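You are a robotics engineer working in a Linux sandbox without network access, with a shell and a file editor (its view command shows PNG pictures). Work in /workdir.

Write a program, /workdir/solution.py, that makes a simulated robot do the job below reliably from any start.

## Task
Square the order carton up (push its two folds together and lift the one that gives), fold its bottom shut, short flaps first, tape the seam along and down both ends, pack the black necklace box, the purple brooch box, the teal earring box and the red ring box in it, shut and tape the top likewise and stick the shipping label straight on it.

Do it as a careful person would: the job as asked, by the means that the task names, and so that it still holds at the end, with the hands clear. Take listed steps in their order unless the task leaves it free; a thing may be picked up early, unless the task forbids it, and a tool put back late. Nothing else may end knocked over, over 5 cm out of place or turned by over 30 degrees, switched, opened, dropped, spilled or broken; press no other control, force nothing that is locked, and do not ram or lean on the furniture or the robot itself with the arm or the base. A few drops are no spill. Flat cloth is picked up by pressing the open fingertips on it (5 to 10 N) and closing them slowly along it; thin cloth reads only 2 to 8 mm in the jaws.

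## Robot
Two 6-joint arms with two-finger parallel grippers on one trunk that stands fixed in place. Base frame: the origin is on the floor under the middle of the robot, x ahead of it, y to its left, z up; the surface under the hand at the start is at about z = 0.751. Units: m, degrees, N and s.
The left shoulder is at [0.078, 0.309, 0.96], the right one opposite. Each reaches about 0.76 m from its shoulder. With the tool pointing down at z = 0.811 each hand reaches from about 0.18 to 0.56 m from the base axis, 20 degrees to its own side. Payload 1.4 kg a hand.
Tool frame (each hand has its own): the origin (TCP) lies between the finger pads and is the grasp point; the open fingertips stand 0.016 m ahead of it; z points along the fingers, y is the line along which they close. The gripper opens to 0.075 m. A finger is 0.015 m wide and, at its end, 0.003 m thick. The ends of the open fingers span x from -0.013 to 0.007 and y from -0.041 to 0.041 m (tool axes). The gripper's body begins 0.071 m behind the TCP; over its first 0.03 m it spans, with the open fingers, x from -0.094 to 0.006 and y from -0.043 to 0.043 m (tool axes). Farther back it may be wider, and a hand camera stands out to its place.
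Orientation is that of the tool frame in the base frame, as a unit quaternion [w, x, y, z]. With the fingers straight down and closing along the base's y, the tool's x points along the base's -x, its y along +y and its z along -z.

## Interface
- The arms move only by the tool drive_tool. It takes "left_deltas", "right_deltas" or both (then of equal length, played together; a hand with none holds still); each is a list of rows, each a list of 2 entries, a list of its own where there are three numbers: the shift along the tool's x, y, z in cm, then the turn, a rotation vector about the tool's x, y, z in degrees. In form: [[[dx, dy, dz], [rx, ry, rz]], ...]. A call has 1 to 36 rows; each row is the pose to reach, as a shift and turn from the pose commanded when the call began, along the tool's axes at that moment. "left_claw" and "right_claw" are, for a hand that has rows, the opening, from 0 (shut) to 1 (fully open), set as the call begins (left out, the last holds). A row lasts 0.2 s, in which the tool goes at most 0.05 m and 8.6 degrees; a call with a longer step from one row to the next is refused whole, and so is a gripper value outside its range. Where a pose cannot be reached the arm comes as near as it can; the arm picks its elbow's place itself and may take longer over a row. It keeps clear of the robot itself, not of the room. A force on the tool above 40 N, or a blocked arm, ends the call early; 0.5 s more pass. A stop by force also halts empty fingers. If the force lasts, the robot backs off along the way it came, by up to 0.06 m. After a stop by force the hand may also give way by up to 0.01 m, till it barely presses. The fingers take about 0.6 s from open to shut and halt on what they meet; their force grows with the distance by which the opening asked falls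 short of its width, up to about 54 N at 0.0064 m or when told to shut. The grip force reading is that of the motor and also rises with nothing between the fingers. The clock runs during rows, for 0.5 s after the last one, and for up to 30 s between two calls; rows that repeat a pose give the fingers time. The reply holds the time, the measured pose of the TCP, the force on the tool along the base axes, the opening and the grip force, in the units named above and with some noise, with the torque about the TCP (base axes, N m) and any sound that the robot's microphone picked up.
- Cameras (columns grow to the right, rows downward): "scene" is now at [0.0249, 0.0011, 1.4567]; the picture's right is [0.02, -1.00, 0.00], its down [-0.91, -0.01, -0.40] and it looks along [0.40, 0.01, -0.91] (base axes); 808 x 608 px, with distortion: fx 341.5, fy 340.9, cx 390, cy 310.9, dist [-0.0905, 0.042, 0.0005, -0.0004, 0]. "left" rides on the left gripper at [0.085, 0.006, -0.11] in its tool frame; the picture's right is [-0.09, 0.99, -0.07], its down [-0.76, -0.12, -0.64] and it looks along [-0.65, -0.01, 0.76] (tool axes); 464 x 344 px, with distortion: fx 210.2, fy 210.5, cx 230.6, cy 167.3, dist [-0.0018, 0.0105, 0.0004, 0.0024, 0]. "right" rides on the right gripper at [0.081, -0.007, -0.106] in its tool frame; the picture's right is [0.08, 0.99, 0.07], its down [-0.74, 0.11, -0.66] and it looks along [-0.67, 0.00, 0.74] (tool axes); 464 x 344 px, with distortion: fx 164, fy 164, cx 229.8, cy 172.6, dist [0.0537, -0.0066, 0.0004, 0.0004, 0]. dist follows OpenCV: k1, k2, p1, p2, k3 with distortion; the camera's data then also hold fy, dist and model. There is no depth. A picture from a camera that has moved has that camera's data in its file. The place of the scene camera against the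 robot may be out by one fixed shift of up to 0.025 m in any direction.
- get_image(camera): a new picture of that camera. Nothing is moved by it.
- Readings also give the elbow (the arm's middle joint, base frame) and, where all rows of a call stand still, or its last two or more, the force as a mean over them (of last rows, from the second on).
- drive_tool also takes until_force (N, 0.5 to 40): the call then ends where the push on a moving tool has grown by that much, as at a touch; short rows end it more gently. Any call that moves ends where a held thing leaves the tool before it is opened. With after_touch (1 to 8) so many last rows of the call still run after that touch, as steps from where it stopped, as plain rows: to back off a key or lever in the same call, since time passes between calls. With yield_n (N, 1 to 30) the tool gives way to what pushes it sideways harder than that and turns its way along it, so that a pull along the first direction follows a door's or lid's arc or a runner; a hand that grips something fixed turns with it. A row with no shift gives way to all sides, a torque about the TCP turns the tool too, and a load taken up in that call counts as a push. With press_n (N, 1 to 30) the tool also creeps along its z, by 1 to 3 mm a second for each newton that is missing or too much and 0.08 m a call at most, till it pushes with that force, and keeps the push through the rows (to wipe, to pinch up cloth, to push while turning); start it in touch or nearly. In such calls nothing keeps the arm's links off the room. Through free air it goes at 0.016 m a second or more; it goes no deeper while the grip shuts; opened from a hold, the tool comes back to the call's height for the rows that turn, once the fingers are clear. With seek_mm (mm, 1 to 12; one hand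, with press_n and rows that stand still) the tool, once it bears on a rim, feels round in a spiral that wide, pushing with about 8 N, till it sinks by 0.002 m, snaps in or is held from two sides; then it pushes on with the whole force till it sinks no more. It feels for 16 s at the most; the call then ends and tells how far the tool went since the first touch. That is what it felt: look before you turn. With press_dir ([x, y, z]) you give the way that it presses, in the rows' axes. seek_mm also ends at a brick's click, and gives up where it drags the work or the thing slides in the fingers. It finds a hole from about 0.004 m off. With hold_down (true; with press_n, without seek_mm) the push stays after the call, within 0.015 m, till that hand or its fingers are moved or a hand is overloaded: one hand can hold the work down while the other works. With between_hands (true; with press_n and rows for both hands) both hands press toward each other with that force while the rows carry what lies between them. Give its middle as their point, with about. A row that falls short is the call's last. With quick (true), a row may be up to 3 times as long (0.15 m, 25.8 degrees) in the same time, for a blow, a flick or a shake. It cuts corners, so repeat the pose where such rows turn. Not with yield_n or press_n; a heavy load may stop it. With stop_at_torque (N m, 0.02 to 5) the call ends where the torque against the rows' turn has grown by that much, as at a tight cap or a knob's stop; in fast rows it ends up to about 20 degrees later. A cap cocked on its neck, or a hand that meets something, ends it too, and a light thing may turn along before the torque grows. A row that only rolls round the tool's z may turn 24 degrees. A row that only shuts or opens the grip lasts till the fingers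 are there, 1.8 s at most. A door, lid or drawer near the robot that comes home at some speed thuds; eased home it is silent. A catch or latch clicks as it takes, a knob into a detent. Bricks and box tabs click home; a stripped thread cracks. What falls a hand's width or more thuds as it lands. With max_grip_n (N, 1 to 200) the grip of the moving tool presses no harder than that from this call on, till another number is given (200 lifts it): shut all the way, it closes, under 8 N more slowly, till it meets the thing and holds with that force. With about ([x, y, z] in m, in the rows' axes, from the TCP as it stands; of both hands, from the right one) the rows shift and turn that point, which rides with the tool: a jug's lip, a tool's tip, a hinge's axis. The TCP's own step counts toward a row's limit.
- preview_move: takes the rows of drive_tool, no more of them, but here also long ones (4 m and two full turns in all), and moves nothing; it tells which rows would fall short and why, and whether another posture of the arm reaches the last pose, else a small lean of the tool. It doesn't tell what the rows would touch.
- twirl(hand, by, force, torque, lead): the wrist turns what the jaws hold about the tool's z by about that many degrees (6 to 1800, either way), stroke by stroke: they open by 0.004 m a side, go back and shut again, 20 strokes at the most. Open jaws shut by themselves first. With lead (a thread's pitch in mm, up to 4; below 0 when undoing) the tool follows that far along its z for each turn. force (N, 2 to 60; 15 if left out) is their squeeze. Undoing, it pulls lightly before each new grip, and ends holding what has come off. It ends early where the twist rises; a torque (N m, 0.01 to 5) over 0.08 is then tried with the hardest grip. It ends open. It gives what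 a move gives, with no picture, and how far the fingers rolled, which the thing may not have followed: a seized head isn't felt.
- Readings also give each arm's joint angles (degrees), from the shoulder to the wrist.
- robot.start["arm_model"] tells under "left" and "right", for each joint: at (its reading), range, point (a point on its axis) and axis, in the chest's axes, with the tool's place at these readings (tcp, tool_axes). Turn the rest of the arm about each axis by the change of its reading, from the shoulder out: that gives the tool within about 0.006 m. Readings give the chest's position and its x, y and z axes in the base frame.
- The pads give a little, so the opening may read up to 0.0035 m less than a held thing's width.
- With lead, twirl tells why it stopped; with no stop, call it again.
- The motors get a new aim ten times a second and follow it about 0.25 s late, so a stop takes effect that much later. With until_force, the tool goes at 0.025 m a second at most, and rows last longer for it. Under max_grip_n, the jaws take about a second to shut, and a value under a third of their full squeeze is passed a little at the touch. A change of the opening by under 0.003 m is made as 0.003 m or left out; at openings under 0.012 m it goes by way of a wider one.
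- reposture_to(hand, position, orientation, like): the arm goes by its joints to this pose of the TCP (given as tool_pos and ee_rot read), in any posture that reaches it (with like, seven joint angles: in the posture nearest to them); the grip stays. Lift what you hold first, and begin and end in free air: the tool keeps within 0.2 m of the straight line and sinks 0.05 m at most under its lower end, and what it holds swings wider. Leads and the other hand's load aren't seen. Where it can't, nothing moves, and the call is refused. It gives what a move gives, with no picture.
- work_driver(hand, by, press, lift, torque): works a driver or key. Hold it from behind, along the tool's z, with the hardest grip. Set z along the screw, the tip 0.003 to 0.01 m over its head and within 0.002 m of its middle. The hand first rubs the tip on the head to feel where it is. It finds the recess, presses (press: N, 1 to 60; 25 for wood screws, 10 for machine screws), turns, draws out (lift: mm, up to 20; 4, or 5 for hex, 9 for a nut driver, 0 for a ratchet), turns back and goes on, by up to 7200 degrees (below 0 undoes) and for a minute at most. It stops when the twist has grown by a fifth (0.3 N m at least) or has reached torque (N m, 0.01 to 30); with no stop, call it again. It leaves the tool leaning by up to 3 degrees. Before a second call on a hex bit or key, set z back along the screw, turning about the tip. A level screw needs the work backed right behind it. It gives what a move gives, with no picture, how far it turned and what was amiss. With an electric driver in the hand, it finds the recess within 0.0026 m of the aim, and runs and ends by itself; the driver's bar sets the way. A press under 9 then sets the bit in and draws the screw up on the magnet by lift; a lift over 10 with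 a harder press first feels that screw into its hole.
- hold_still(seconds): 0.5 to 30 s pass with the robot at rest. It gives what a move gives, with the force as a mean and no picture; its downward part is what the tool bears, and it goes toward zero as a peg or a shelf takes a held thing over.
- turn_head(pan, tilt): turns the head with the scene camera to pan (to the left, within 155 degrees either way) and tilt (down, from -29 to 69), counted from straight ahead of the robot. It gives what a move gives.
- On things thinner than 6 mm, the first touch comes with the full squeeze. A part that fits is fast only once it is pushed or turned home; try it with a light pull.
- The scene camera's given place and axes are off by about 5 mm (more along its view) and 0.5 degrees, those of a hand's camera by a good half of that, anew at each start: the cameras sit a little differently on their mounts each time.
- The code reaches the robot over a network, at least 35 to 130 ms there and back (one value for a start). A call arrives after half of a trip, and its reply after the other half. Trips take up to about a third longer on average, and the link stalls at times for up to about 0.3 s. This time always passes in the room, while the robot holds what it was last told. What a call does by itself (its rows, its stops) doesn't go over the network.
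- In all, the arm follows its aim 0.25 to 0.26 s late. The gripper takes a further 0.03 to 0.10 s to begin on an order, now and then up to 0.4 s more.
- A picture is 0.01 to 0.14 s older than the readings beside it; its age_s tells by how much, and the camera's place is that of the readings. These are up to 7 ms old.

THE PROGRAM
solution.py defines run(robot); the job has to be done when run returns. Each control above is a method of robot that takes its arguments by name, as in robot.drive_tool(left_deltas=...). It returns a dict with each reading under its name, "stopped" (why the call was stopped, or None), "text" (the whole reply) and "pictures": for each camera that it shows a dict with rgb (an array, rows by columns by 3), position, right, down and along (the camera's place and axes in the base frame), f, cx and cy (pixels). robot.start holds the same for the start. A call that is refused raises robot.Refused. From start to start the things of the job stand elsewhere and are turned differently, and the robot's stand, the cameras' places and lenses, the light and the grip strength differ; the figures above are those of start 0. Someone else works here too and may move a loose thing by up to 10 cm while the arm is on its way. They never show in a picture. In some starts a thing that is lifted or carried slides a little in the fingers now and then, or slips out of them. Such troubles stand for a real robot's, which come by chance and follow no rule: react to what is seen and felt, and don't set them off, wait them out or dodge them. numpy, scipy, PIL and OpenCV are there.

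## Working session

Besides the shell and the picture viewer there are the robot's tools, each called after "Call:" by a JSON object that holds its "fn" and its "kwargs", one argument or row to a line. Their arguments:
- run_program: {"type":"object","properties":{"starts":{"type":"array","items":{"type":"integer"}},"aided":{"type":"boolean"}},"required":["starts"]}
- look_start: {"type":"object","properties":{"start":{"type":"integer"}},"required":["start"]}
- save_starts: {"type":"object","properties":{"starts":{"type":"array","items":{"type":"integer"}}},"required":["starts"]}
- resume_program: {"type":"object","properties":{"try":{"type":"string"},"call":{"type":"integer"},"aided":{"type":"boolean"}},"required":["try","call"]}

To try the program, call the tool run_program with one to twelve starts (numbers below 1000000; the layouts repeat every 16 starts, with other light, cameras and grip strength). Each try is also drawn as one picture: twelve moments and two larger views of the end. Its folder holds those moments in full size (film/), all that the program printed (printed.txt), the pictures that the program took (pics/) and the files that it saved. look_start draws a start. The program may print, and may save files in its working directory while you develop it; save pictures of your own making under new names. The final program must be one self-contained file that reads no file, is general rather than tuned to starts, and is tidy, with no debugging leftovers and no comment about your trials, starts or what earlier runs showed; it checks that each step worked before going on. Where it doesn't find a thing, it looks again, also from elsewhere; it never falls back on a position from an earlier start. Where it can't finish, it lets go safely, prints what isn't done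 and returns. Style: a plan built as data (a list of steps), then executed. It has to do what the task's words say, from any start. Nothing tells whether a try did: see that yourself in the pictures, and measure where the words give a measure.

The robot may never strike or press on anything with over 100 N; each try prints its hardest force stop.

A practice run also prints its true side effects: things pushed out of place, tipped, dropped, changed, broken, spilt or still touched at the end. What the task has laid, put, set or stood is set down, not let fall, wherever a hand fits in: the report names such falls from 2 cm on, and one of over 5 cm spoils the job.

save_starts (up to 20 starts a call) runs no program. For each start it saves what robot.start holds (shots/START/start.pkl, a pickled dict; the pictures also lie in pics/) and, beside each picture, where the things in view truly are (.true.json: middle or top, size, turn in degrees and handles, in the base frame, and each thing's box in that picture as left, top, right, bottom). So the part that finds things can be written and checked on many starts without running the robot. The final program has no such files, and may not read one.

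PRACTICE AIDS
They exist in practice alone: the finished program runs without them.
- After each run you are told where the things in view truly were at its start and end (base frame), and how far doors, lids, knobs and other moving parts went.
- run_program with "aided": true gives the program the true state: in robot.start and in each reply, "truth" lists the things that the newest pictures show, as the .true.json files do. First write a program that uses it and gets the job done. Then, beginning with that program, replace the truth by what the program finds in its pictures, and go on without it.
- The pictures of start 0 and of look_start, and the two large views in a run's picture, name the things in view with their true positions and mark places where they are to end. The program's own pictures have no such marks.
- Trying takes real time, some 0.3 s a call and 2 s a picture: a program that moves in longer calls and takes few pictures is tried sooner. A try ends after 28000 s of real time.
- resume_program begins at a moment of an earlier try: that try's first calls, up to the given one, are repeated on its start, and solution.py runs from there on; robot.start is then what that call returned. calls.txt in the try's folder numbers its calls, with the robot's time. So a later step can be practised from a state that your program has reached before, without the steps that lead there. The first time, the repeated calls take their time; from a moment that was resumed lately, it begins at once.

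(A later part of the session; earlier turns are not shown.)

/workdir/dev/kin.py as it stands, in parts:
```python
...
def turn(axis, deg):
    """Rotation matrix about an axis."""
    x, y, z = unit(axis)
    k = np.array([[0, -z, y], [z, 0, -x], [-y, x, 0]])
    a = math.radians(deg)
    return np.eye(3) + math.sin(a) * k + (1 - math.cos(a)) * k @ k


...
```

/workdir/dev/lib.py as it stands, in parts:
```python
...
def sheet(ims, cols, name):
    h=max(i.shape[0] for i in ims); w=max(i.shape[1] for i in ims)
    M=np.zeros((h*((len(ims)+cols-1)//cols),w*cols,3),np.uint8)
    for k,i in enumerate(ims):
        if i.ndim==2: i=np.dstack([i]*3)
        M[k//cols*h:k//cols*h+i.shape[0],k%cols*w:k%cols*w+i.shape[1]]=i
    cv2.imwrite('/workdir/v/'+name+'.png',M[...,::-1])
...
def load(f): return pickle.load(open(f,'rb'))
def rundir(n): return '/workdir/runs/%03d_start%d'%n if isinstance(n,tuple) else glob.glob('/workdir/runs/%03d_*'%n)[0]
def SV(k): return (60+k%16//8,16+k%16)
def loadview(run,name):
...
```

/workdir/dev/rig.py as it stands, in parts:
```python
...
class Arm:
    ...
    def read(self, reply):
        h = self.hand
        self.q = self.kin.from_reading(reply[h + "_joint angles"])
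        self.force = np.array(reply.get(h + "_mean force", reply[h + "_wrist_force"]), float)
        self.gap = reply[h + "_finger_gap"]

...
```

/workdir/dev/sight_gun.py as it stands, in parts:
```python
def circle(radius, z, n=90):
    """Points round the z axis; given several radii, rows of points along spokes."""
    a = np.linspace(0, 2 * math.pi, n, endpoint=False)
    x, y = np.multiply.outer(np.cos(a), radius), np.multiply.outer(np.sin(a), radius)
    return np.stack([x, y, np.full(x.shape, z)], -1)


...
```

```bash
cd /workdir && cat dev/lib.py dev/dbg.py dev/dry.py dev/sol.py sh.py; ls runs/061_start28 runs/061_start28/pics | head -80
```

```text
# offline helper: loads the dev pieces into one namespace
import os, pickle, json, glob, sys
for _f in open('/workdir/dev/parts.txt').read().split():
    exec(compile(open('/workdir/dev/'+_f).read(), '/workdir/dev/'+_f, 'exec'))
def draw(im, view, segs, col=(0,255,0), sc=1):
    for a,b in segs:
        px=view.project(np.linspace(a,b,12))
        if np.abs(px).max()<3000: cv2.polylines(im,[np.round(((px+0.5)*sc-0.5)*16).astype(np.int32)],False,col,1,cv2.LINE_AA,4)
def big(view, sc=1):
    return cv2.resize(view.rgb,None,fx=sc,fy=sc,interpolation=cv2.INTER_CUBIC)
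def sheet(ims, cols, name):
    h=max(i.shape[0] for i in ims); w=max(i.shape[1] for i in ims)
    M=np.zeros((h*((len(ims)+cols-1)//cols),w*cols,3),np.uint8)
    for k,i in enumerate(ims):
        if i.ndim==2: i=np.dstack([i]*3)
        M[k//cols*h:k//cols*h+i.shape[0],k%cols*w:k%cols*w+i.shape[1]]=i
    cv2.imwrite('/workdir/v/'+name+'.png',M[...,::-1])
def loop(P): return [(P[i],P[(i+1)%len(P)]) for i in range(len(P))]
def truth_of(s):
    d={}
    for k in (s%16,s%16+16):
      for c in ['scene','left','right']:
        for t in json.load(open(f'/workdir/shots/{k}/pics/000_{c}.true.json'))['things']: d[t['name']]=t
    return d
def load(f): return pickle.load(open(f,'rb'))
def rundir(n): return '/workdir/runs/%03d_start%d'%n if isinstance(n,tuple) else glob.glob('/workdir/runs/%03d_*'%n)[0]
def SV(k): return (60+k%16//8,16+k%16)
def loadview(run,name):
    f=rundir(run)+'/'+name; d=load(f+'.pkl'); v=View.__new__(View); v.__dict__.update(d['view']); v.rgb=np.ascontiguousarray(cv2.imread(f+'.png')[...,::-1]); v.name=name
    v.truth={t['name']:t for t in d['truth'] or []}; v.arms={}
    for h in HANDS:
        a=Arm.__new__(Arm); a.__dict__.update(d['arms'][h]); a.kin=Kinematics(h); v.arms[h]=a
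    if v.camera in HANDS and len(v.reading)==2:
        a=v.arms[v.camera]; (p0,R0),(pq,Rq),(p1,R1)=a.kin.pose(v.reading[0]),a.kin.pose(a.q),v.tool
        p=p0+R0@R1.T@(v.p-p1); R=R0@R1.T@v.R; v.p=p1+R1@Rq.T@(p-pq); v.R=R1@Rq.T@R
    return v
def viewnames(run): return sorted((os.path.basename(f)[:-4] for f in glob.glob(rundir(run)+'/[0-9]*[lrs].pkl')),key=lambda s:int(s[:-1]))
def loadcalls(run):
    out=[]
    with open(rundir(run)+'/calls.pkl','rb') as f:
        while True:
            try: out.append(pickle.load(f))
            except EOFError: return out
class FakeRobot:
    class Refused(Exception): pass
    def __init__(s,n=0): s.start=load(f'/workdir/shots/{n}/start.pkl')
def ortho(v, o, e1, e2, r1, r2, res=0.0003):
    A,B=np.meshgrid(np.arange(r1[0],r1[1],res), np.arange(r2[1],r2[0],-res))
    px=v.project(o+A[...,None]*e1+B[...,None]*e2).astype(np.float32)
    im=cv2.remap(v.rgb,px,None,cv2.INTER_CUBIC)
    im=(255*(im/255.)**0.7).astype(np.uint8)
    for a in np.arange(math.ceil(r1[0]*100),r1[1]*100):
        for b in np.arange(math.ceil(r2[0]*100),r2[1]*100):
            p=(int((a/100-r1[0])/res),int((r2[1]-b/100)/res)); cv2.circle(im,p,2 if a%5==0 and b%5==0 else 1,(0,255,0) if a%5==0 or b%5==0 else (0,160,255),-1)
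            if a%5==0 and b%5==0: cv2.putText(im,'%d,%d'%(a,b),p,0,0.4,(255,255,255))
    return im

import os, pickle, time, json
np.set_printoptions(precision=3, suppress=True, linewidth=200)
_LOG = open('log.txt', 'w') if '/runs/' in os.getcwd() else None
_CALLS = []
TRUTH = {}
_N = [0, 0]
def log(*a):
    print(*a, file=_LOG, flush=True)
FRESH = []
def note_truth(reply):
    if sum('flap' in t['name'] for t in reply.get('truth') or []) >= 2: FRESH[:] = reply['truth']
    for t in reply.get('truth') or []:
        TRUTH[t['name']] = t
_LAST = {}
def carton_state(reply):
    s = []
    for t in reply.get('truth') or []:
        n = t['name']
        if n in ('order carton back wall', 'order carton right wall') and any(o['name'] == 'order carton left wall' for o in reply['truth']): continue
        if 'now' in t: w = '%s=%s' % (''.join(w[0] for w in n.split()[2:]) if 'back' not in n else 'k' + ''.join(w[0] for w in n.split()[3:]), ('%.1f' if 1 < abs(t['now']) < 4 else '%.0f') % t['now']); w = w.replace('=-0', '=0')
        elif n == 'order carton': w = 'C%s y%g t%g' % (t['centre'], t['yaw'], t['tilt'])
        elif n in ('red tape gun', 'shipping label'): w = '%s%s y%g t%g' % (n.split()[-1], t['centre'], t['yaw'], t['tilt'])
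        else: continue
        if _LAST.get(n, w.split('=')[0] + '=0') != w: s.append(w.replace(', ', ','))
        _LAST[n] = w
    return ' '.join(sorted(s))
class Counted:
    def __init__(s, robot, n0=0): s._r = robot; s.start = robot.start; s.Refused = robot.Refused; _N[0] = n0
    def __getattr__(s, k):
        f = getattr(s._r, k)
        def g(**kw):
            _N[0] += 1
            return f(**kw)
        return g
def _i(v): return '[' + ' '.join('%d' % round(x) for x in v) + ']'
def after_call(rig, call, reply):
    if not _LOG: return
    note_truth(reply)
    _CALLS.append(dict(n=_N[0], call=call, reply={k: v for k, v in reply.items() if k != 'pictures'}, arms={h: dict(a.__dict__, kin=None) for h, a in rig.arm.items()}))
    with open('calls.pkl', 'ab') as f: pickle.dump(_CALLS[-1], f)
    s = '#%d t=%.0f' % (_N[0], reply['clock'])
    for h, a in rig.arm.items():
        if h + '_deltas' in call:
            s += ' %s%s e%s f%s g%.1f' % (h[0], _i(1000 * a.pose[0]), _i(1000 * (a.pose[0] - a.aim[0])), _i(a.felt), 1000 * a.gap)
    extra = [l for l in reply['text'].split('\n') if not l.startswith(('left_', 'right_', 'clock', 'chest', 'head pan', 'left joints', 'right joints'))]
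    log(s, ' / '.join(extra), carton_state(reply))
def after_look(rig, view, reply):
    if not _LOG: return
    note_truth(reply)
    name = '%03d%s' % (_N[0], view.camera[0])
    cv2.imwrite(name + '.png', np.ascontiguousarray(view.rgb[..., ::-1]))
    pickle.dump(dict(view=dict(view.__dict__, rgb=None), truth=reply.get('truth'), arms={h: dict(a.__dict__, kin=None) for h, a in rig.arm.items()}), open(name + '.pkl', 'wb'))
    log('PIC', name, carton_state(reply))
def checkpoint(rig, name, **extra):
    if not _LOG: return
    pickle.dump(dict(n=_N[0], mount=rig.mount, seat=rig.seat, arms={h: dict(a.__dict__, kin=None) for h, a in rig.arm.items()}, truth=TRUTH, extra=extra), open('ck%d.pk' % _N[0], 'wb'))
    log('CHECKPOINT', name, _N[0])
def rdir(run):
    import glob
    return '/workdir/runs/%03d_start%d' % run if isinstance(run, tuple) else glob.glob('/workdir/runs/%03d_*' % run)[0]
def restore(robot, run, n, base=None):
    import glob
    f = glob.glob(rdir(run) + '/ck%d.pk' % n)
    if not f and not base: base = run, max(k for k in (int(os.path.basename(f)[2:-3]) for f in glob.glob(rdir(run) + '/ck*.pk')) if k < n)
    d = pickle.load(open(f[0] if f else rdir(base[0]) + '/ck%d.pk' % base[1], 'rb'))
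    if not f:
        f = open(rdir(run) + '/calls.pkl', 'rb')
        while True:
            c = pickle.load(f); d['truth'].update({t['name']: t for t in c['reply'].get('truth') or []})
            if c['n'] == n: d['arms'] = c['arms']; break
    r = Counted(robot, n)
    if 'left_joint angles' not in r.start: r.start = r.hold_still(seconds=0.5)
    rig = Rig(r); rig.seat = d['seat']; rig.mount = d['mount']; TRUTH.update(d['truth'])
    for h, a in rig.arm.items(): a.__dict__.update({k: v for k, v in d['arms'][h].items() if k != 'kin'})
    if hasattr(type(robot), 'DRY'): robot.adopt(rig, d['truth'])
    return rig, d['extra']
DOWN = frame(-Z, -X)
def lean(hand, p, pitch, roll=0):
    """tool leaning out in the arm's own plane"""
    d = np.array(p)[:2] - Kinematics(hand).base[:2]
    return turn(Z, math.degrees(math.atan2(d[1], d[0]))) @ turn(Y, -pitch) @ DOWN @ turn(Z, roll)
def wall(): return TRUTH['order carton left wall']['now']
OFF = np.array([-.0035, .0005, -.0025])
def folds(z0):
    T = TRUTH
    u = turn(Z, T['order carton']['yaw']) @ X; v = np.cross(Z, u)
    A = np.array(T['order carton']['centre']) + OFF - 0.105 * u; A[2] = z0
    return A, u, v
def wait(g, s):
    r = g.take(g.robot.hold_still(seconds=s)); note_truth(r); log('wait', s, carton_state(r))
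def bye(g):
    g.robot.turn_head(pan=150, tilt=-25)
def vp(arm, eye, target, low=0.8, off=22):
    best = None
    for r in range(0, 360, 10):
        d = np.array(target) - eye
        R = turn(d, r) @ frame(d, x=[0.3, 0.2, 1]) @ turn(Y, off); pose = np.array(eye) - R @ [0.083, 0, -0.108], R
        m = min(arm.margin(pose), 30) - abs(arm.joints(pose)[5]) * 0.05 if arm.margin(pose) > 0 else -99
        if pose[0][2] > low and (best is None or m > best[0]): best = m, pose
    if best[0] < 0: log('VP margin', best[0], eye)
    return best[1]
def piv(n): return np.array(TRUTH['order carton ' + n]['pivot']) + OFF
def axis(n): return unit(TRUTH['order carton ' + n]['axis'])
def true_carton(g, work='bottom'):
    """carton from the truth in the last reply"""
    T = {t['name'][13:]: t for t in FRESH or TRUTH.values() if 'pivot' in t}
    names = ['front', 'right', 'back', 'left']; th = 90
    for n in ('left wall', 'right wall', 'back wall'):
        if n in T: th = T[n]['now'] if n[0] != 'b' else 180 - T[n]['now']
    m = Carton([0, 0, 0], np.eye(3), th); a, b, P, Q = [], [], [], []
    for i, s in enumerate(names):
        if s + ' wall' in T: a.append(Z); b.append(T[s + ' wall']['axis'])
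        for e, en in enumerate(('bottom', 'top')):
            n = f'{s} {en} flap'
            m.flaps[e, i] = TRUTH.get('order carton ' + n, {'now': 0})['now']
            if n in T: a.append(m.side(i)[1] * (2 * e - 1)); b.append(T[n]['axis']); P.append(m.hinge(i, e)); Q.append(T[n]['pivot'])
    P, Q = np.array(P), np.array(Q)
    R = Rot.align_vectors(np.vstack([b, 10 * (Q - Q.mean(0))]), np.vstack([a, 10 * (P - P.mean(0))]))[0].as_matrix()
    p = Q.mean(0) - R @ P.mean(0) + OFF
    if work == 'bottom': return Carton(p, R, th, m.flaps)
    return Carton(p, R @ turn(X, 180), 180 - th, m.flaps[::-1][:, [2, 1, 0, 3]])
def true_gun():
    t = TRUTH['red tape gun']; R = turn(Z, t['yaw'])
    return Gun(np.array(t['centre']) + OFF + R @ [0.039, 0.008, 0], R)
def true_room(g, z0):
    room = Room(g, z0)
    for n, t in TRUTH.items():
        if 'size' in t and (n.endswith(' box') or 'label' in n): room.things[n] = [block(np.array(t['centre']) + OFF, turn(Z, t.get('yaw', 0)), t['size'])]
    if 'red tape gun' in TRUTH: room.things['gun'] = true_gun().blocks()
    room.things['back'] = [block([TRUTH['label feeder']['centre'][0] + 0.31, 0, z0 + 0.2], np.eye(3), [0.4, 2, 0.4])]
    return room
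def bearing(v): return math.degrees(math.atan2(v[1], v[0]))
def sweep(g, ps, **k): return g.line({h: [p[h] for p in ps] for h in ps[0]}, **{'step': 0.02, **k})
def peek(g, room, h, eye, target):
    A = g.arm[h]; blocks = room.blocks(); other = room.other(h)
    def cost(q):
        if (q < A.kin.LOW + 6).any() or (q > A.kin.HIGH - 6).any() or q[2] < 25: return 1e4
        p, R = A.true_pose(q, 0); e = p + R @ [0.083, 0, -0.108]; d = R @ turn(Y, -25) @ Z
        b = room.balls(h, q); k = min((distances(b[:, :3], blocks) - b[:, 3]).min(), room.between(b, other))
        return np.sum((e - eye) ** 2) / 0.02 ** 2 + np.sum((d - unit(target - e)) ** 2) / 0.08 ** 2 + 300 * max(0, 1 - k / 0.035) ** 2
    q, k = tune(cost, A.USUAL, [40, 30, 35, 50, 50, 70], 16, 60); log('peek', q, k)
    room.go(h, q); g.robot.hold_still(seconds=0.5); return g.look(h)
import sys
VERBOSE = bool(os.environ.get('V'))
_tune, _squeeze, _WHY = tune, Room.squeeze, [None]
def tune(cost, usual, spread, *a, **k):
    x, c = _tune(cost, usual, spread, *a, **k); _WHY[0] = []
    if c > 0.7: cost(x)
    why, _WHY[0] = _WHY[0], None; f = sys._getframe(1)
    if c > 0.7 and f.f_code.co_name not in ('grasp_to_pass', '<genexpr>') or VERBOSE: log('  tune', f.f_code.co_name, '[' + ' '.join('%.3g' % v if abs(v) < 1 else '%.0f' % v for v in np.round(x, 3)) + ']', '%.1f' % c, ' '.join('%d:%s' % (i, w) for i, w in enumerate(why) if w))
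    return x, c
def _why(room, poses, gap, blocks, want=0.02, snug=None):
    c = _squeeze(room, poses, gap, blocks, want, snug)
    if _WHY[0] is not None:
        s, sh = [], []
        for h, pose in poses.items() if c > 0.4 else ():
            m = room.rig.arm[h].margin(pose)
            if m < 9: s.append('%sm%.0f' % (h[0], m))
            if m <= 0: continue
            b = room.balls(h, room.rig.arm[h].joints(pose), gap[h] if isinstance(gap, dict) else gap); sh.append(b)
            d = (distances(b[:, :3], blocks) - b[:, 3]).min()
            if d < 0.7 * want: s.append('%s>%s%.0f' % (h[0], min(room.things, key=lambda n: abs((distances(b[:, :3], np.array(room.things[n])) - b[:, 3]).min() - d))[:5], 1000 * d))
            if snug is not None:
                back = TIP[2] - (b[:, :3] - pose[0]) @ pose[1][:, 2]; e = np.clip(np.abs(back) / 4 - 0.007, -0.005, 0.012) + b[:, 3] - distances(b[:, :3], snug); i = e.argmax()
                if e[i] > 0.003: s.append('%ssnug%.0f@%.0f' % (h[0], 1000 * (distances(b[i:i + 1, :3], snug)[0] - b[i, 3]), 1000 * back[i]))
        if len(sh) == 2 and room.between(*sh) < 0.018: s.append('arms%.0f' % (1000 * room.between(*sh)))
        _WHY[0].append(','.join(s))
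    return c
Room.squeeze = _why
if not _LOG:
    def check(fine, otherwise):
        if not fine: log('  (check:', otherwise + ')')
# dry run of solution.py on a purely kinematic robot
import sys, pickle, runpy, numpy as np
S = runpy.run_path('/workdir/solution.py'); globals().update({k: v for k, v in S.items() if not k.startswith('__')})
class Dry:
    DRY = 1
    class Refused(Exception): pass
    def __init__(s, n):
        s.start = pickle.load(open(f'/workdir/shots/{n}/start.pkl', 'rb')); s.kin = {h: Kinematics(h) for h in HANDS}
        s.pose = {h: s.kin[h].pose(s.kin[h].from_reading(s.start['arm_model'][h]['at'])) for h in HANDS}; s.gap = dict(left=.075, right=.075); s.t = 0; s.truth = []; s.n = 0
    def adopt(s, rig, truth):
        s.pose = {h: a.sent for h, a in rig.arm.items()}; s.truth = list(truth.values())
    def reply(s):
        r = dict(s.start, stopped=None, text='', clock=s.t, truth=s.truth); s.n += 1
        for h in HANDS:
            q = s.kin[h].joints(*s.pose[h]); d = s.kin[h].side
            r[h + '_joint angles'] = [-d * q[0], q[1], 0, q[2], q[3], d * q[4] + 90, -d * q[5]]; r[h + '_finger_gap'] = s.gap[h]
        return r
    def drive_tool(s, **k):
        for h in HANDS:
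            if h + '_deltas' in k:
                rows = k[h + '_deltas']; assert 1 <= len(rows) <= 36; p, R = s.pose[h]; last = p, R; m = 3 if k.get('quick') else 1
                for d, r in rows:
                    new = p + R @ d / 100, R @ from_rotvec(r); a, b = apart(last, new); last = new
                    if a > .05 * m or b > 8.6 * m: raise s.Refused('step too long')
                s.pose[h] = last
                if h + '_claw' in k: s.gap[h] = k[h + '_claw'] * .075
        s.t += .5 + .2 * len(rows); return s.reply()
    def hold_still(s, seconds): s.t += seconds; return s.reply()
    def get_image(s, camera): return s.reply()
    def turn_head(s, pan, tilt): return s.reply()
    def reposture_to(s, hand, position, orientation, like=None): s.pose[hand] = np.array(position), from_quat(orientation); return s.reply()
r = Dry(int(sys.argv[1]) if len(sys.argv) > 1 else 3); run(r); print('dry ok: %d calls, %.0f s' % (r.n, r.t))
# offline: load solution.py and the dry robot into this namespace
exec(open('/workdir/dev/dry.py').read().split("r = Dry(")[0].replace("S = runpy.run_path('/workdir/solution.py'); globals().update({k: v for k, v in S.items() if not k.startswith('__')})", "exec(compile(open('/workdir/solution.py').read(), '/workdir/solution.py', 'exec'))"))
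exec('import glob\ndef draw' + open('/workdir/dev/lib.py').read().split('def draw')[1])
def dryjob(n): return resumed(Dry(n), SV(n), 42)[0]
def teleport(job):
    def go(hand, goal, claw=None):
        a = job.arm[hand]; a.want = a.q = a.joints(goal) if isinstance(goal, tuple) else np.array(goal, float); a.sent = job.rig.robot._r.pose[hand] = a.kin.pose(a.q)
        if claw is not None: job.rig.grip({hand: claw})
    job.room.go = go
#!/usr/bin/env python3
# ./sh.py run cols scale name[:x0,y0,x1,y1][:r] ...   -> v/m.png
import sys, glob, cv2, numpy as np
run, cols, sc = sys.argv[1], int(sys.argv[2]), float(sys.argv[3])
d = sorted(glob.glob('/workdir/runs/*'))[-1] if run == '-' else glob.glob('/workdir/runs/%03d_start%s' % (int(run.split('/')[0]), (run.split('/') + ['*'])[1]))[0]
ims = []
for a in sys.argv[4:]:
    p = a.split(':')
    for f in sorted(glob.glob(d + '/' + p[0] + '.png')):
        im = cv2.imread(f)
        for o in p[1:]:
            if o == 'r': im = im[::-1, ::-1]
            else: x0, y0, x1, y1 = map(int, o.split(',')); im = im[y0:y1, x0:x1]
        im = cv2.resize(im, None, fx=sc, fy=sc, interpolation=cv2.INTER_CUBIC if sc > 1 else cv2.INTER_AREA)
        cv2.putText(im, f.split('/')[-1][:-4], (3, 14), 0, 0.5, (0, 255, 255), 1); ims.append(im)
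h = max(i.shape[0] for i in ims); w = max(i.shape[1] for i in ims)
M = np.zeros((h * ((len(ims) + cols - 1) // cols), w * cols, 3), np.uint8)
for k, i in enumerate(ims): M[k // cols * h:k // cols * h + i.shape[0], k % cols * w:k % cols * w + i.shape[1]] = i
cv2.imwrite('/workdir/v/m.png', M); print(M.shape)
runs/061_start28:
004l.pkl
004l.png
005r.pkl
005r.png
008l.pkl
008l.png
009r.pkl
009r.png
012l.pkl
012l.png
013r.pkl
013r.png
016l.pkl
016l.png
017r.pkl
017r.png
020l.pkl
020l.png
021r.pkl
021r.png
024l.pkl
024l.png
025r.pkl
025r.png
028l.pkl
028l.png
029r.pkl
029r.png
032l.pkl
032l.png
033r.pkl
033r.png
036l.pkl
036l.png
037r.pkl
037r.png
039s.pkl
039s.png
042s.pkl
042s.png
calls.pkl
calls.txt
ck42.pk
film
film.png
log.txt
pics
printed.txt
solution.py

runs/061_start28/pics:
000_left.json
000_left.png
000_right.json
000_right.png
000_scene.json
000_scene.png
004_left.json
004_left.png
005_right.json
005_right.png
009_left.json
009_left.png
010_right.json
010_right.png
013_left.json
013_left.png
014_right.json
014_right.png
018_left.json
018_left.png
019_right.json
019_right.png
022_left.json
022_left.png
023_right.json
023_right.png
027_left.json
027_left.png
```

```bash
cd /workdir && cat dev/cam.py dev/calib.py dev/sight_gun.py; for n in 0 1 2 3; do echo "== $n"; grep -v "(check\|roller s\|packed\|   by.* 0\.[0-9]$\|dry ok\|ALL DONE" /tmp/dry$n.txt | awk '/^>>/{s=$2"."$3; next}{print s, $0}' | cut -c1-170; done
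```

```text
class View:
    """One picture with its lens and its place."""

    def __init__(self, pic):
        self.rgb = np.ascontiguousarray(pic["rgb"], np.uint8)
        self.p = np.array(pic["position"], float)
        u, _, vt = np.linalg.svd(np.column_stack([pic["right"], pic["down"], pic["along"]]))
        self.R = u @ vt
        self.given = self.p, self.R
        self.f = np.array([pic["f"], pic.get("fy", pic["f"])], float)
        self.c = np.array([pic["cx"], pic["cy"]], float)
        self.dist = np.array(pic.get("dist", np.zeros(5)), float)

    def project(self, points):
        """Pixels of points; those behind or far beside the camera land far outside the picture."""
        local = (np.asarray(points, float) - self.p) @ self.R
        depth = np.maximum(local[..., 2], 1e-3)
        x, y = local[..., 0] / depth, local[..., 1] / depth
        k1, k2, p1, p2, k3 = self.dist
        r2 = np.minimum(x * x + y * y, 3.5)
        s = 1 + r2 * (k1 + r2 * (k2 + r2 * k3))
        a, b = np.clip(x, -2, 2), np.clip(y, -2, 2)
        return np.stack([x * s + 2 * p1 * a * b + p2 * (r2 + 2 * a * a),
                         y * s + p1 * (r2 + 2 * b * b) + 2 * p2 * a * b], -1) * self.f + self.c

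    def rays(self, pixels):
        pixels = np.asarray(pixels, float)
        K = np.array([[self.f[0], 0, self.c[0]], [0, self.f[1], self.c[1]], [0, 0, 1]])
        n = cv2.undistortPointsIter(pixels.reshape(-1, 1, 2), K, self.dist, None, None, (cv2.TERM_CRITERIA_COUNT, 25, 0))
        return (np.c_[n.reshape(-1, 2), np.ones(len(n))] @ self.R.T).reshape(pixels.shape[:-1] + (3,))

    def on_level(self, pixels, z):
        d = self.rays(pixels)
        return self.p + d * ((z - self.p[2]) / d[..., 2:])

    def inside(self, pixels, border=2):
        h, w = self.rgb.shape[:2]
        return ((pixels[..., 0] >= border) & (pixels[..., 0] < w - 1 - border)
                & (pixels[..., 1] >= border) & (pixels[..., 1] < h - 1 - border))


def sample(image, pixels):
    """Image values between the pixels."""
    grid = np.asarray(pixels, np.float32)
    flat = grid.reshape(-1, grid.shape[-2], 2)
    return cv2.remap(image, flat, None, cv2.INTER_LINEAR, borderMode=cv2.BORDER_REPLICATE).reshape(grid.shape[:-1] + image.shape[2:])


def colour_planes(view):
    """The picture as lightness and two colour differences, which shadows change little."""
    if not hasattr(view, "planes"):
        r, g, b = np.log(cv2.GaussianBlur(view.rgb.astype(np.float32), (0, 0), 0.6) + 12).transpose(2, 0, 1)
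        view.planes = np.dstack([0.3 * r + 0.5 * g + 0.2 * b, r - g, (r + g) / 2 - b])
    return view.planes


def strung(segments, counts=None, spacing=0.005):
    """Points along segments (n x 2 x 3), their directions, and how many each segment got."""
    segments = np.asarray(segments, float)
    runs = segments[:, 1] - segments[:, 0]
    lengths = np.linalg.norm(runs, axis=1)
    if counts is None:
        counts = np.maximum(1, np.round(lengths / spacing)).astype(int)
    owner = np.repeat(np.arange(len(counts)), counts)
    share = (np.arange(len(owner)) - np.repeat(np.cumsum(counts) - counts, counts) + 0.5) / counts[owner]
    return segments[owner, 0] + share[:, None] * runs[owner], (runs / lengths[:, None])[owner], counts


def edge_profile(view, points, directions, reach, mix):
    """How sharply the picture changes across the expected edges, within reach pixels of them."""
    pixels = view.project(points)
    along = view.project(points + 1e-4 * directions) - pixels
    along /= np.linalg.norm(along, axis=1, keepdims=True) + 1e-12
    normal = along[:, ::-1] * [1, -1]
    offsets = np.arange(-reach - 1, reach + 1.1, 0.5)
    strip = pixels[:, None] + offsets[:, None] * normal[:, None]
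    values = sum(sample(colour_planes(view), strip + s * along[:, None]) for s in (-1.2, 0, 1.2)) / 3
    return pixels, normal, offsets[2:-2], np.linalg.norm((values[:, 4:] - values[:, :-4]) * mix, axis=2)


def fit_edges(views, model, x, spread, reaches=(6, 4, 3, 2, 2), seen=None, mix=(1, 2, 2), faint=0.05, spacing=0.005):
    """Move a wire model onto the pictures' edges.

    model(x, view) gives the segments, seen(x, view, points) which points of them show.
    Returns the parameters and the share of visible points that lie on an edge.
    """
    x, spread = np.array(x, float), np.array(spread, float)
    first, share = x.copy(), 0.0
    for reach in reaches:
        slopes, misses, weights = [], [], []
        for view in views:
            points, directions, counts = strung(model(x, view), spacing=spacing)
            pixels, normal, offsets, strength = edge_profile(view, points, directions, reach, mix)
            rows = np.arange(len(points))
            inner = strength[:, 1:-1]
            peaks = np.where((inner >= strength[:, :-2]) & (inner >= strength[:, 2:]), inner, 0)
            k = (np.sqrt(peaks) * np.exp(-0.5 * (offsets[1:-1] / reach) ** 2)).argmax(1)
            low, top, high = strength[rows, k], strength[rows, k + 1], strength[rows, k + 2]
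            shown = view.inside(pixels) & (seen(x, view, points) if seen else True)
            moved = [view.project(strung(model(x + 0.01 * e, view), counts)[0]) - pixels for e in np.diag(spread)]
            slopes.append(100 * np.sum(np.array(moved) * normal, 2).T[shown])
            misses.append((offsets[k + 1] + np.clip(0.25 * (high - low) / (2 * top - low - high + 1e-9), -0.25, 0.25))[shown])
            weights.append(np.clip(peaks[rows, k] / faint - 1, 0, 1)[shown])
        slope, miss, weight = np.vstack(slopes), np.concatenate(misses), np.concatenate(weights)
        step = np.zeros(len(x))
        for scale in (reach, reach / 2, reach / 3, reach / 4):
            w = weight / (1 + ((miss - slope @ step) / scale) ** 2) ** 2 / 2
            step = np.linalg.solve((slope.T * w) @ slope + np.eye(len(x)), (slope.T * w) @ miss - (x - first) / spread)
        x += step * spread
        share = float(np.sum(weight * (np.abs(miss - slope @ step) < 1)) / max(len(miss), 12))
    return x, share


# ---------------------------------------------------------------- self-calibration

MIRROR = np.array([-1, 1, 1, 1, -1, -1])
SURVEY = np.array([[15, 25, 66, 80, 6, 6], [-17, 25, 55, 82, 14, -60], [8, 8, 98, 52, -12, -80],
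                   [27, -15, 138, 20, -22, -23], [37, -4, 116, 35, -29, 15], [11, 38, 58, 82, -2, 87],
                   [-14, 12, 100, 42, 35, 80], [-32, 0, 142, 4, 59, 50], [-32, 0, 108, 45, 32, -20]], float)
ASIDE = np.array([-70.0, 8, 90, 75, 0, 0])


def both(q):
    return {"left": q * MIRROR, "right": q}


def features(view):
    """Directions (camera axes) and descriptors of the picture's spots, the gripper left out."""
    spots, words = cv2.SIFT_create(1500, contrastThreshold=0.015).detectAndCompute(cv2.cvtColor(view.rgb, cv2.COLOR_RGB2GRAY), None)
    rays = view.rays(np.array([s.pt for s in spots]) - 0.25)
    rays /= np.linalg.norm(rays, axis=1, keepdims=True)
    return rays @ view.R, np.sqrt(words / words.sum(1, keepdims=True))


def skew(a, b, base):
    """Angle by which two rays from the ends of a base line miss each other."""
    spread = np.sum(np.cross(a, base) ** 2 + np.cross(b, base) ** 2, -1)
    return np.sum(np.cross(a, b) * base, -1) / np.sqrt(spread + 1e-12)


def match_views(views):
    found = [features(v) for v in views]
    pairs = []
    for i, j in zip(*np.triu_indices(len(views), 1)):
        alike = found[i][1] @ found[j][1].T
        own, other = np.arange(len(alike)), alike.argmax(1)
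        best, mutual = alike[own, other].copy(), alike.argmax(0)[other] == own
        alike[own, other] = 0
        keep = mutual & (1 - best < 0.65 * (1 - alike.max(1)))
        a, b = found[i][0][keep], found[j][0][other[keep]]
        ra, rb, base = a @ views[i].R.T, b @ views[j].R.T, unit(views[j].p - views[i].p)
        keep = (np.abs(skew(ra, rb, base)) < 0.1) & (ra @ base > rb @ base - 0.1)
        if views[i].camera == views[j].camera:
            keep &= np.linalg.norm(a - b, axis=1) > 0.02
        if keep.sum() > 3:
            pairs.append(np.c_[np.tile([i, j], (keep.sum(), 1)), a[keep], b[keep]])
    pairs = np.vstack(pairs)
    return pairs[:, 0].astype(int), pairs[:, 1].astype(int), pairs[:, 2:5], pairs[:, 5:]


def calibrate(rig, views):
    """Find the joints' zero errors and the cameras' seats that make all pictures agree.

    Returns the points of the room that the pictures have in common.
    """
    i, j, a, b = match_views(views)
    seat = [0.002] * 3 + [0.25] * 3
    zero = [0.4, 0.4, 0.4, 2.5, 2.5, 3.0]
    spread = np.array(zero + seat + zero + seat + [0.01] * 3 + [0.6] * 3 + [0.003] * 6)
    slack = np.tile([0.0004] * 3 + [0.07] * 3, len(views))
    shared, size = len(spread), len(spread) + len(slack)

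    def places(x):
        errors = (x[:shared] * spread).reshape(6, 6)
        for k, h in enumerate(HANDS):
            rig.arm[h].set_errors(errors[2 * k], errors[5, 3 * k:3 * k + 3])
            rig.mount[h] = errors[2 * k + 1]
        rig.mount["scene"] = errors[4]
        for v in views:
            rig.correct(v)
        return np.array([np.r_[v.p, rotvec(v.R @ v.given[1].T)] for v in views]) + (x[shared:] * slack).reshape(-1, 6)

    given = np.array([v.given[1] for v in views])

    def lines(first, second):
        return (np.einsum("nij,nj->ni", (from_rotvec(first[:, 3:]) @ given)[i], a),
                np.einsum("nij,nj->ni", (from_rotvec(second[:, 3:]) @ given)[j], b), second[j, :3] - first[i, :3])

    x, nudges = np.zeros(size), 1e-5 * np.eye(6)
    cells = np.repeat(np.arange(len(i)), 12), (np.c_[i, j].repeat(6, 1) * 6 + np.arange(12) % 6).ravel()
    for k, scale in enumerate([0.05, 0.03, 0.03, 0.02, 0.012, 0.008, 0.005, 0.005, 0.003, 0.003] + [0.002] * 20):
        if k in (0, 10):
            moved = np.stack([(places(x + 0.01 * e) - places(x - 0.01 * e)).ravel() / 0.02 for e in np.eye(size)[:shared]], 1)
            chain = np.c_[moved, np.diag(slack)]
        at = places(x)
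        miss = skew(*lines(at, at))
        slope = np.stack([skew(*lines(at + e, at)) for e in nudges] + [skew(*lines(at, at + e)) for e in nudges], 1)
        weight = 1 / (1 + (miss / scale) ** 2) / scale
        slope = csr_matrix((((slope - miss[:, None]) * 1e5 * weight[:, None]).ravel(), cells), shape=(len(i), len(slack)))
        x -= np.linalg.solve(chain.T @ (slope.T @ slope).toarray() @ chain + np.eye(size), chain.T @ (slope.T @ (weight * miss)) + x)
    at = places(x)
    rig.debug = x[shared:].reshape(-1, 6), slope, at
    ra, rb, base = lines(at, at)
    across = np.cross(ra, rb)
    good = (np.abs(skew(ra, rb, base)) < 0.003) & (np.linalg.norm(across, axis=1) > 0.3)
    reach = np.sum(np.cross(base, rb) * across, 1) / (np.sum(across ** 2, 1) + 1e-12)
    return (at[i, :3] + ra * reach[:, None])[good & (reach > 0.1)]


def table_height(points):
    """The level at which most points near the robot lie."""
    z = points[(points[:, 0] > 0.2) & (points[:, 0] < 0.75) & (np.abs(points[:, 1]) < 0.6), 2]
    levels = np.arange(0.725, 0.775, 0.0002)
    return levels[np.exp(-0.5 * ((z[:, None] - levels) / 0.0012) ** 2).sum(0).argmax()]


def survey(rig):
    views = []
    rig.take(rig.robot.turn_head(pan=-12, tilt=58))
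    for q in SURVEY:
        rig.swing(both(q))
        rig.take(rig.robot.hold_still(seconds=0.5))
        views += [rig.look(h) for h in HANDS]
    rig.swing(both(ASIDE))
    views.append(rig.look("scene"))
    return views, calibrate(rig, views)


def circle(radius, z, n=90):
    """Points round the z axis; given several radii, rows of points along spokes."""
    a = np.linspace(0, 2 * math.pi, n, endpoint=False)
    x, y = np.multiply.outer(np.cos(a), radius), np.multiply.outer(np.sin(a), radius)
    return np.stack([x, y, np.full(x.shape, z)], -1)


def redness(view):
    return colour_planes(view) @ np.float32([0, 1, -0.6])


def hub_contrast(view, red, gun):
    """How much redder the picture is on the gun's hub than round it."""
    spokes = view.project(gun.at(circle(np.array([0.032, 0.039]), Gun.HUB[2], 40)))
    spokes = spokes[view.inside(spokes).all(1)]
    return np.mean(sample(red, spokes) @ [1, -1]) if len(spokes) > 8 else 0.0


def fit_hub(view, model, x, spread):
    """Move a model gun onto the dark groove round its hub. Returns it and how far the groove is from round."""
    red = cv2.GaussianBlur(view.rgb[..., 0].astype(np.float32), (0, 0), 0.7)
    for reach in (0.004, 0.003):
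        spokes = view.project(model(x).at(circle(Gun.GROOVE + np.linspace(-reach, reach, 61), Gun.HUB[2], 180)))
        spokes = spokes[view.inside(spokes, 4).all(1)]
        if len(spokes) < 30:
            return model(x), 1.0
        light = sample(red, spokes)
        dark = np.maximum(1e-3, (0.6 * np.minimum(light[:, 0], light[:, -1]) + 0.4 * light.min(1))[:, None] - light)
        rays = view.rays((spokes * dark[..., None]).sum(1) / dark.sum(1)[:, None])

        def misses(x):
            gun = model(x)
            eye, d = (view.p - gun.at(Gun.HUB)) @ gun.R, rays @ gun.R
            return np.linalg.norm(eye - d * (eye[2] / d[:, 2:]), axis=1) - Gun.GROOVE

        x = least_squares(lambda y: np.r_[misses(y) / 0.0001, 0.3 * y / spread], x, x_scale=spread, loss="soft_l1").x
    return model(x), np.median(np.abs(misses(x)))


def see_held_gun(job):
    """The gun's place in the right hand's axes."""
    view = job.rig.look("right")
    (p, R), red = view.tool, redness(view)

    def model(x):
        S = R @ GUN_GRASP[1].T
        return Gun(p + S @ (x[:3] - GUN_GRASP[0]), S @ turn(Y, x[3]))

    guesses = [np.array([a, 0, c, 0]) / 1000 for a in range(-18, 19, 2) for c in range(-39, 28, 3)]
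    gun, miss = fit_hub(view, model, max(guesses, key=lambda x: hub_contrast(view, red, model(x))), np.array([0.01, 0.004, 0.015, 6]))
    log('  held', np.round(1000 * ((gun.p - p) @ R @ GUN_GRASP[1].T + GUN_GRASP[0]), 1), rotvec(GUN_GRASP[1] @ R.T @ gun.R), '%.3f mm' % (1000 * miss), '%.2f' % hub_contrast(view, red, gun))
    check(miss < 0.0003 and hub_contrast(view, red, gun) > 0.2, "the tape gun is not in the hand")
    job.held = Gun((gun.p - p) @ R, R.T @ gun.R)
    return job.held
== 0
1.0   tune opening_plan [-0.011 18 -3 0.005 75 10] 2.8 0:r>robot8 5:l>robot3
1.0   tune opening_place [0.483 -0.222 -75] 2.5 
1.0   tune opening_place [0.483 -0.223 -75 -0 21 11 0.032 63 26] 2.3 
1.0    goal [   0.366   -0.258 -121.535] [  0.483  -0.223 -75.18 ]
1.0    push right [2.    0.    0.085] [ 4.008 -0.788 24.715] 1 -> [   0.41    -0.186 -121.535]
1.0   tune opening_plan [-0.021 32 22 0.065 53 37] 12.5 0:l>label0 1:l>label0 2:l>feede5 3:l>purpl3
1.0    push right [ 1.    -0.038  0.04 ] [ 0.585 -1.244 32.927] 1 -> [   0.445   -0.205 -115.853]
1.0   tune opening_plan [-0.031 34 19 0.06 67 10] 14.1 0:l>label0 1:l>feede-0 2:l>purpl6 3:l>purpl-1
1.0    push right [ 1.    -0.114  0.06 ] [ 0.585 -1.244 32.927] 1 -> [  0.504  -0.219 -90.281]
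1.0   tune opening_plan [-0.034 33 3 0.042 75 30] 0.8 
1.1   tune opening_plan [-0.034 33 3 0.042 75 30] 0.8 
1.1    WATCH l>label7@1469 r>gun5@1461
3.1   tune fold_short_flaps [25 42 -61 3 -16 -14 -0.001] 1.0 2:rsnug7@100
3.4    WATCH rm3@1794
3.6    WATCH rm3@1861
8.1    WATCH rm3@1973
9.4    WATCH rm3@1794
9.6    WATCH rm3@1861
== 1
1.0   tune opening_plan [-0.003 34 31 0.047 90 34] 5.1 
1.0   tune opening_place [0.445 -0.237 -65] 9.7 0:r>gun14 4:lm8 5:l>robot-4
1.0   tune opening_place [0.438 -0.222 -59 0.008 13 13 0.044 75 33] 2.6 
1.0    goal [  0.392  -0.266 -89.418] [  0.438  -0.222 -59.123]
1.0    push right [2.   0.   0.04] [21.531 -0.8   20.818] 1 -> [  0.392  -0.226 -89.418]
1.0   tune opening_plan [0.008 31 31 0.04 89 27] 5.3 5:l>robot7
1.0    push right [ 0.    -0.096  0.012] [ -0.652  -3.413 -15.563] 1 -> [  0.393  -0.238 -85.148]
1.0   tune opening_plan [0.006 31 30 0.035 88 28] 7.2 5:l>robot2
1.0    push right [ 1.    -0.152  0.04 ] [ 0.585 -1.244 32.927] 1 -> [  0.431  -0.226 -62.417]
1.0    WATCH r>gun8@1436
3.4    WATCH rm4@1794
3.6    WATCH rm4@1861
5.1   tune pass_box [0.352 -0.048 191] 0.9 2:r>label9 4:rm-24 5:rm-24
7.1    WATCH r>label2@1928
9.4    WATCH rm4@1794
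9.6    WATCH rm4@1861
== 2
1.0   tune opening_plan [-0.005 11 70 0.034 87 22] 2222.7 0:lm-34,rm-51 1:lm-34,rm-37 2:lm-32,rm3 3:lm-33 4:lm-159 5:lm-171
1.0   tune opening_place [0.433 -0.328 -89] 18.6 0:l>teal 8,r>gun4 1:l>teal 6 2:l>label11 3:l>teal -1 5:l>robot4
1.0   tune opening_place [0.435 -0.332 -94 -0.01 23 25 0.062 73 27] 8.1 0:l>teal 9,r>gun9 1:l>teal 8
1.0    goal [  0.469  -0.28  -13.94 ] [  0.435  -0.332 -93.699]
1.0    push right [3.    0.114 0.06 ] [ 23.404   0.245 -25.155] 1 -> [  0.442  -0.334 -39.512]
1.0   tune opening_plan [-0.033 20 28 0.057 83 11] 873.2 0:lm-9,rm6,r>gun2 1:lm-9 2:lm-7 3:lm-6 4:lm-108 5:lm-104
1.0    push right [1.    0.114 0.04 ] [ 2.833  4.741 37.026] 1 -> [  0.471  -0.307 -56.559]
1.0   tune opening_plan [0.004 43 18 0.049 84 15] 102.1 0:rm-2 1:rm3 4:lm-28 5:lm-16
1.0    push right [3.    0.076 0.025] [28.393 -1.086  9.729] 1 -> [  0.45   -0.319 -63.663]
1.0   tune opening_plan [-0.028 4 18 0.05 76 14] 71.7 3:l>teal 5 4:lm-24 5:lm-13
1.0    push right [3.    0.152 0.04 ] [31.314  1.097 14.426] 1 -> [  0.411  -0.33  -86.393]
1.0   tune opening_plan [-0.014 25 24 0.048 78 31] 3.1 5:l>robot4
1.0    push right [1.    0.076 0.025] [-2.266 -0.186 28.389] 1 -> [  0.436  -0.33  -93.497]
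1.0   tune opening_plan [-0.007 25 22 0.05 76 29] 2.0 0:l>teal 8,r>gun8 1:l>teal 7
1.1   tune opening_plan [-0.007 25 22 0.05 76 29] 2.0 0:l>teal 8,r>gun8 1:l>teal 7
1.1    WATCH l>teal 7@1470 r>gun5@1461
2.1   tune square_carton [59 35 0.375 -0.202 -147 58 33 0.422 -0.249 -95 58 12 -0.001 0.01] 3.2 2:lm8
3.1   tune fold_short_flaps [4 29 -91 -9 -10 9 -0.009] 2.5 3:rsnug3@137
3.4    WATCH rm3@1789
3.5   tune tape_seam [48 81 0.029 -66] 0.7 
3.5 TROUBLE tape_seam the left arm is too short for a move [1849, 1174] job.move({"left": [raised(left.aim, 0.025), (left.aim[0] + 0.05 * Z + 0.03 * across, left.
== 3
3.1   tune fold_short_flaps [23 40 -60 7 -13 -20 0.005] 0.9 3:rsnug2@53
3.6    WATCH r>back7@1861
6.1    WATCH rm3@1973
9.6    WATCH r>back7@1861
```

```bash
cd /workdir && cat > /tmp/a.py <<'E'
exec(open('/workdir/dev/lib.py').read())
ims=[]
for k in (2,7,12,13):
    v=loadview(SV(k),'042s'); im=v.rgb.copy(); cv2.putText(im,str(k),(10,30),0,1,(0,255,0),2); ims.append(im)
sheet(ims,2,'m')
E
python3 /tmp/a.py
```

```text
(no output)
```

View /workdir/v/m.png

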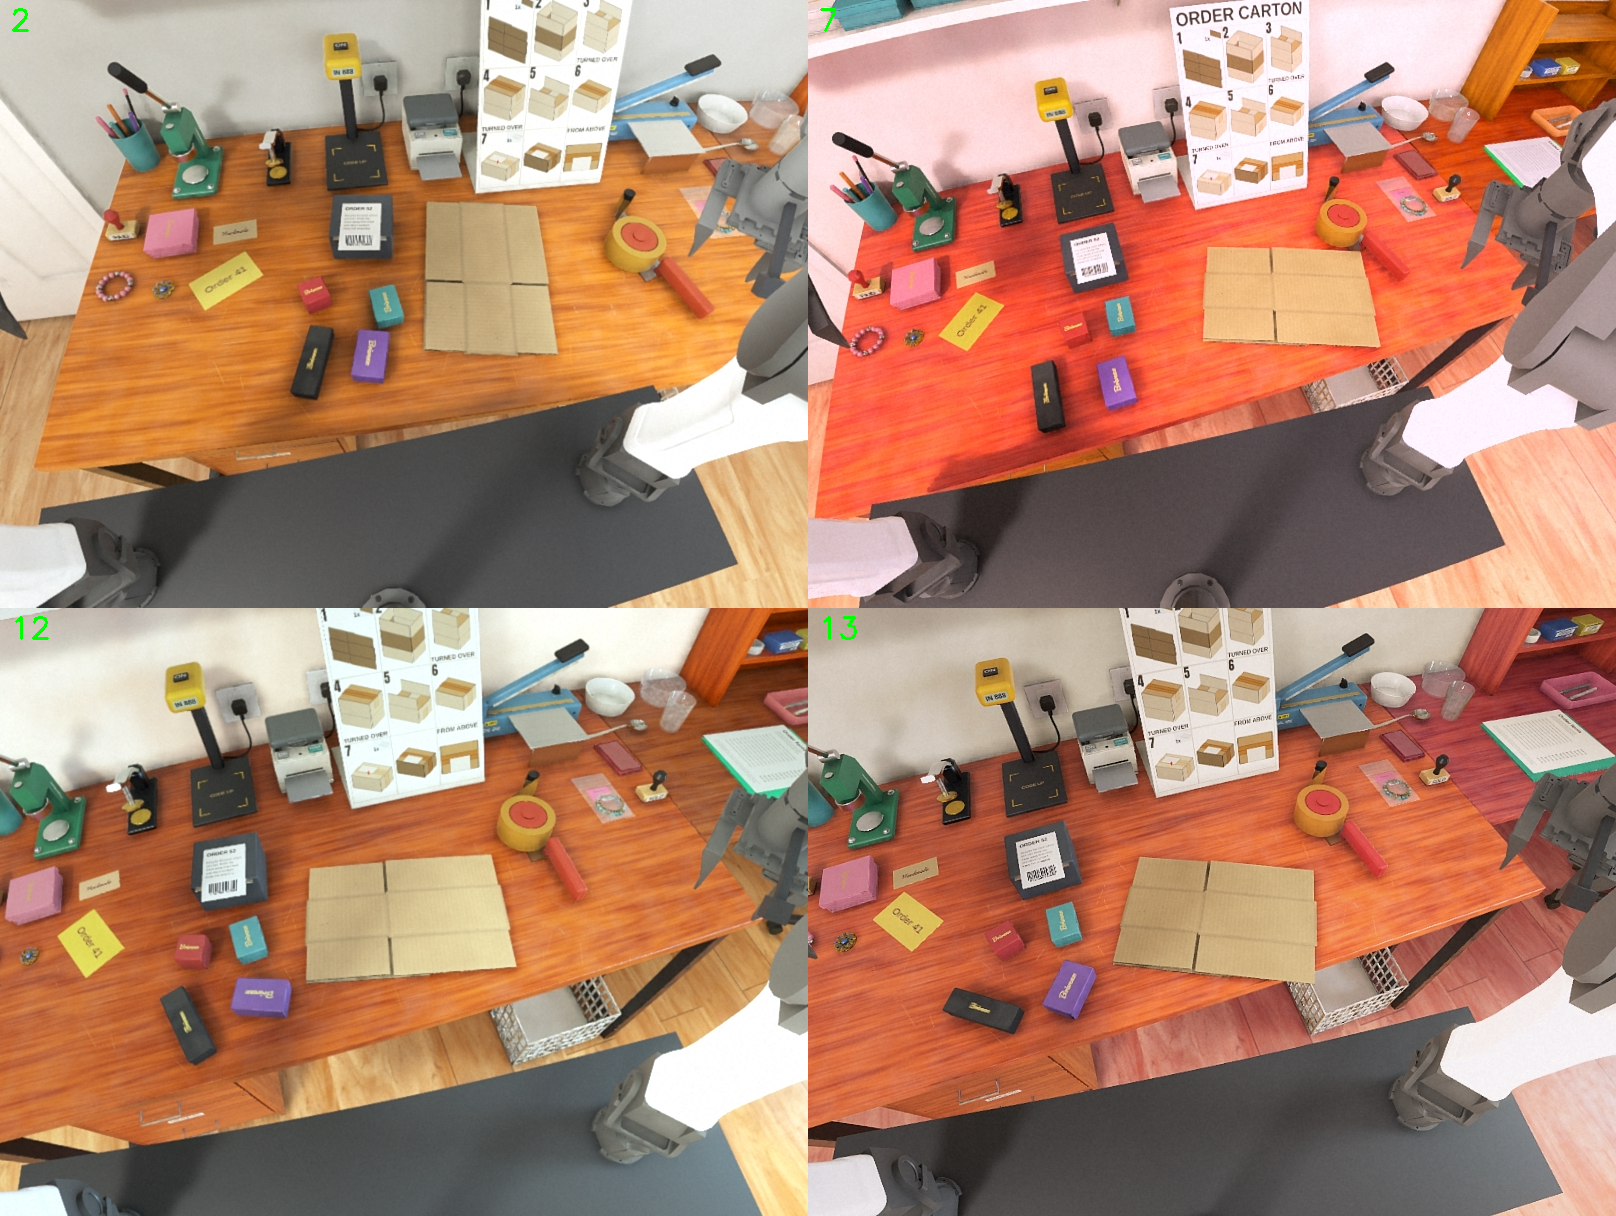

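```bash
cd /workdir && cat > /tmp/a.py <<'E'
exec(open('/workdir/dev/lib.py').read())
ims=[]
for k in (0,1,2,5,7,12,13,15):
    d=load(rundir(SV(k))+'/ck42.pk'); P=d['extra']['points']; z0=d['extra']['z0']
    im=np.zeros((400,800,3),np.uint8)
    def px(p): return (int(400-p[1]*400),int(400-(p[0]-0.1)*400))
    for p in P[np.argsort(P[:,2])]:
        h=p[2]-z0
        if h<-0.01: continue
        col=(70,70,70) if h<0.012 else (0,255,0) if h<0.05 else (255,255,0) if h<0.1 else (255,0,0)
        cv2.circle(im,px(p),1,col,-1)
    for n,t in d['truth'].items():
        if 'size' in t and 'centre' in t and 'carton ' not in n:
            R=turn(Z,t.get('yaw',0)); c=np.array(t['centre']); s=np.array(t['size'])/2
            pts=[px(c+R@(s*[a,b,0])) for a,b in ((1,1),(1,-1),(-1,-1),(-1,1))]
            cv2.polylines(im,[np.array(pts)],True,(0,160,255),1)
    cv2.putText(im,'%d n=%d'%(k,len(P)),(10,30),0,0.7,(255,255,255),1); ims.append(im)
    if k==0: print([(n,t.get('centre'),t.get('size'),t.get('yaw')) for n,t in d['truth'].items() if 'carton ' not in n])
sheet(ims,2,'m')
E
python3 /tmp/a.py
```

```text
[('order carton', [0.407, -0.197, 0.753], [0.21, 0.095, 0.003], -122.0), ('black necklace box', [0.35, 0.165, 0.765], [0.042, 0.125, 0.028], 89.0), ('purple brooch box', [0.334, 0.034, 0.767], [0.054, 0.085, 0.032], 172.0), ('teal earring box', [0.469, 0.064, 0.766], [0.05, 0.07, 0.03], -102.0), ('red ring box', [0.47, 0.169, 0.771], [0.048, 0.048, 0.04], -96.0), ('shipping label', [0.589, 0.061, 0.826], [0.076, 0.114, 0.0], -97.0), ('label feeder', [0.615, 0.058, 0.789], [0.12, 0.118, 0.075], -97.0), ('red tape gun', [0.433, -0.507, 0.78], [0.307, 0.125, 0.058], 7.0), ('flower brooch', [0.607, 0.462, 0.756], [0.043, 0.043, 0.009], 173.0), ('leaflet', [0.745, -0.377, 0.946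], [0.3, 0.214, 0.389], -98.0), ('order slip', [0.59, 0.346, 0.752], [0.115, 0.074, 0.001], -51.0), ('bead bracelet', [0.639, 0.559, 0.757], None, None), ('bracelet sleeve', [0.523, -0.737, 0.757], [0.085, 0.147, 0.012], -97.0)]
```

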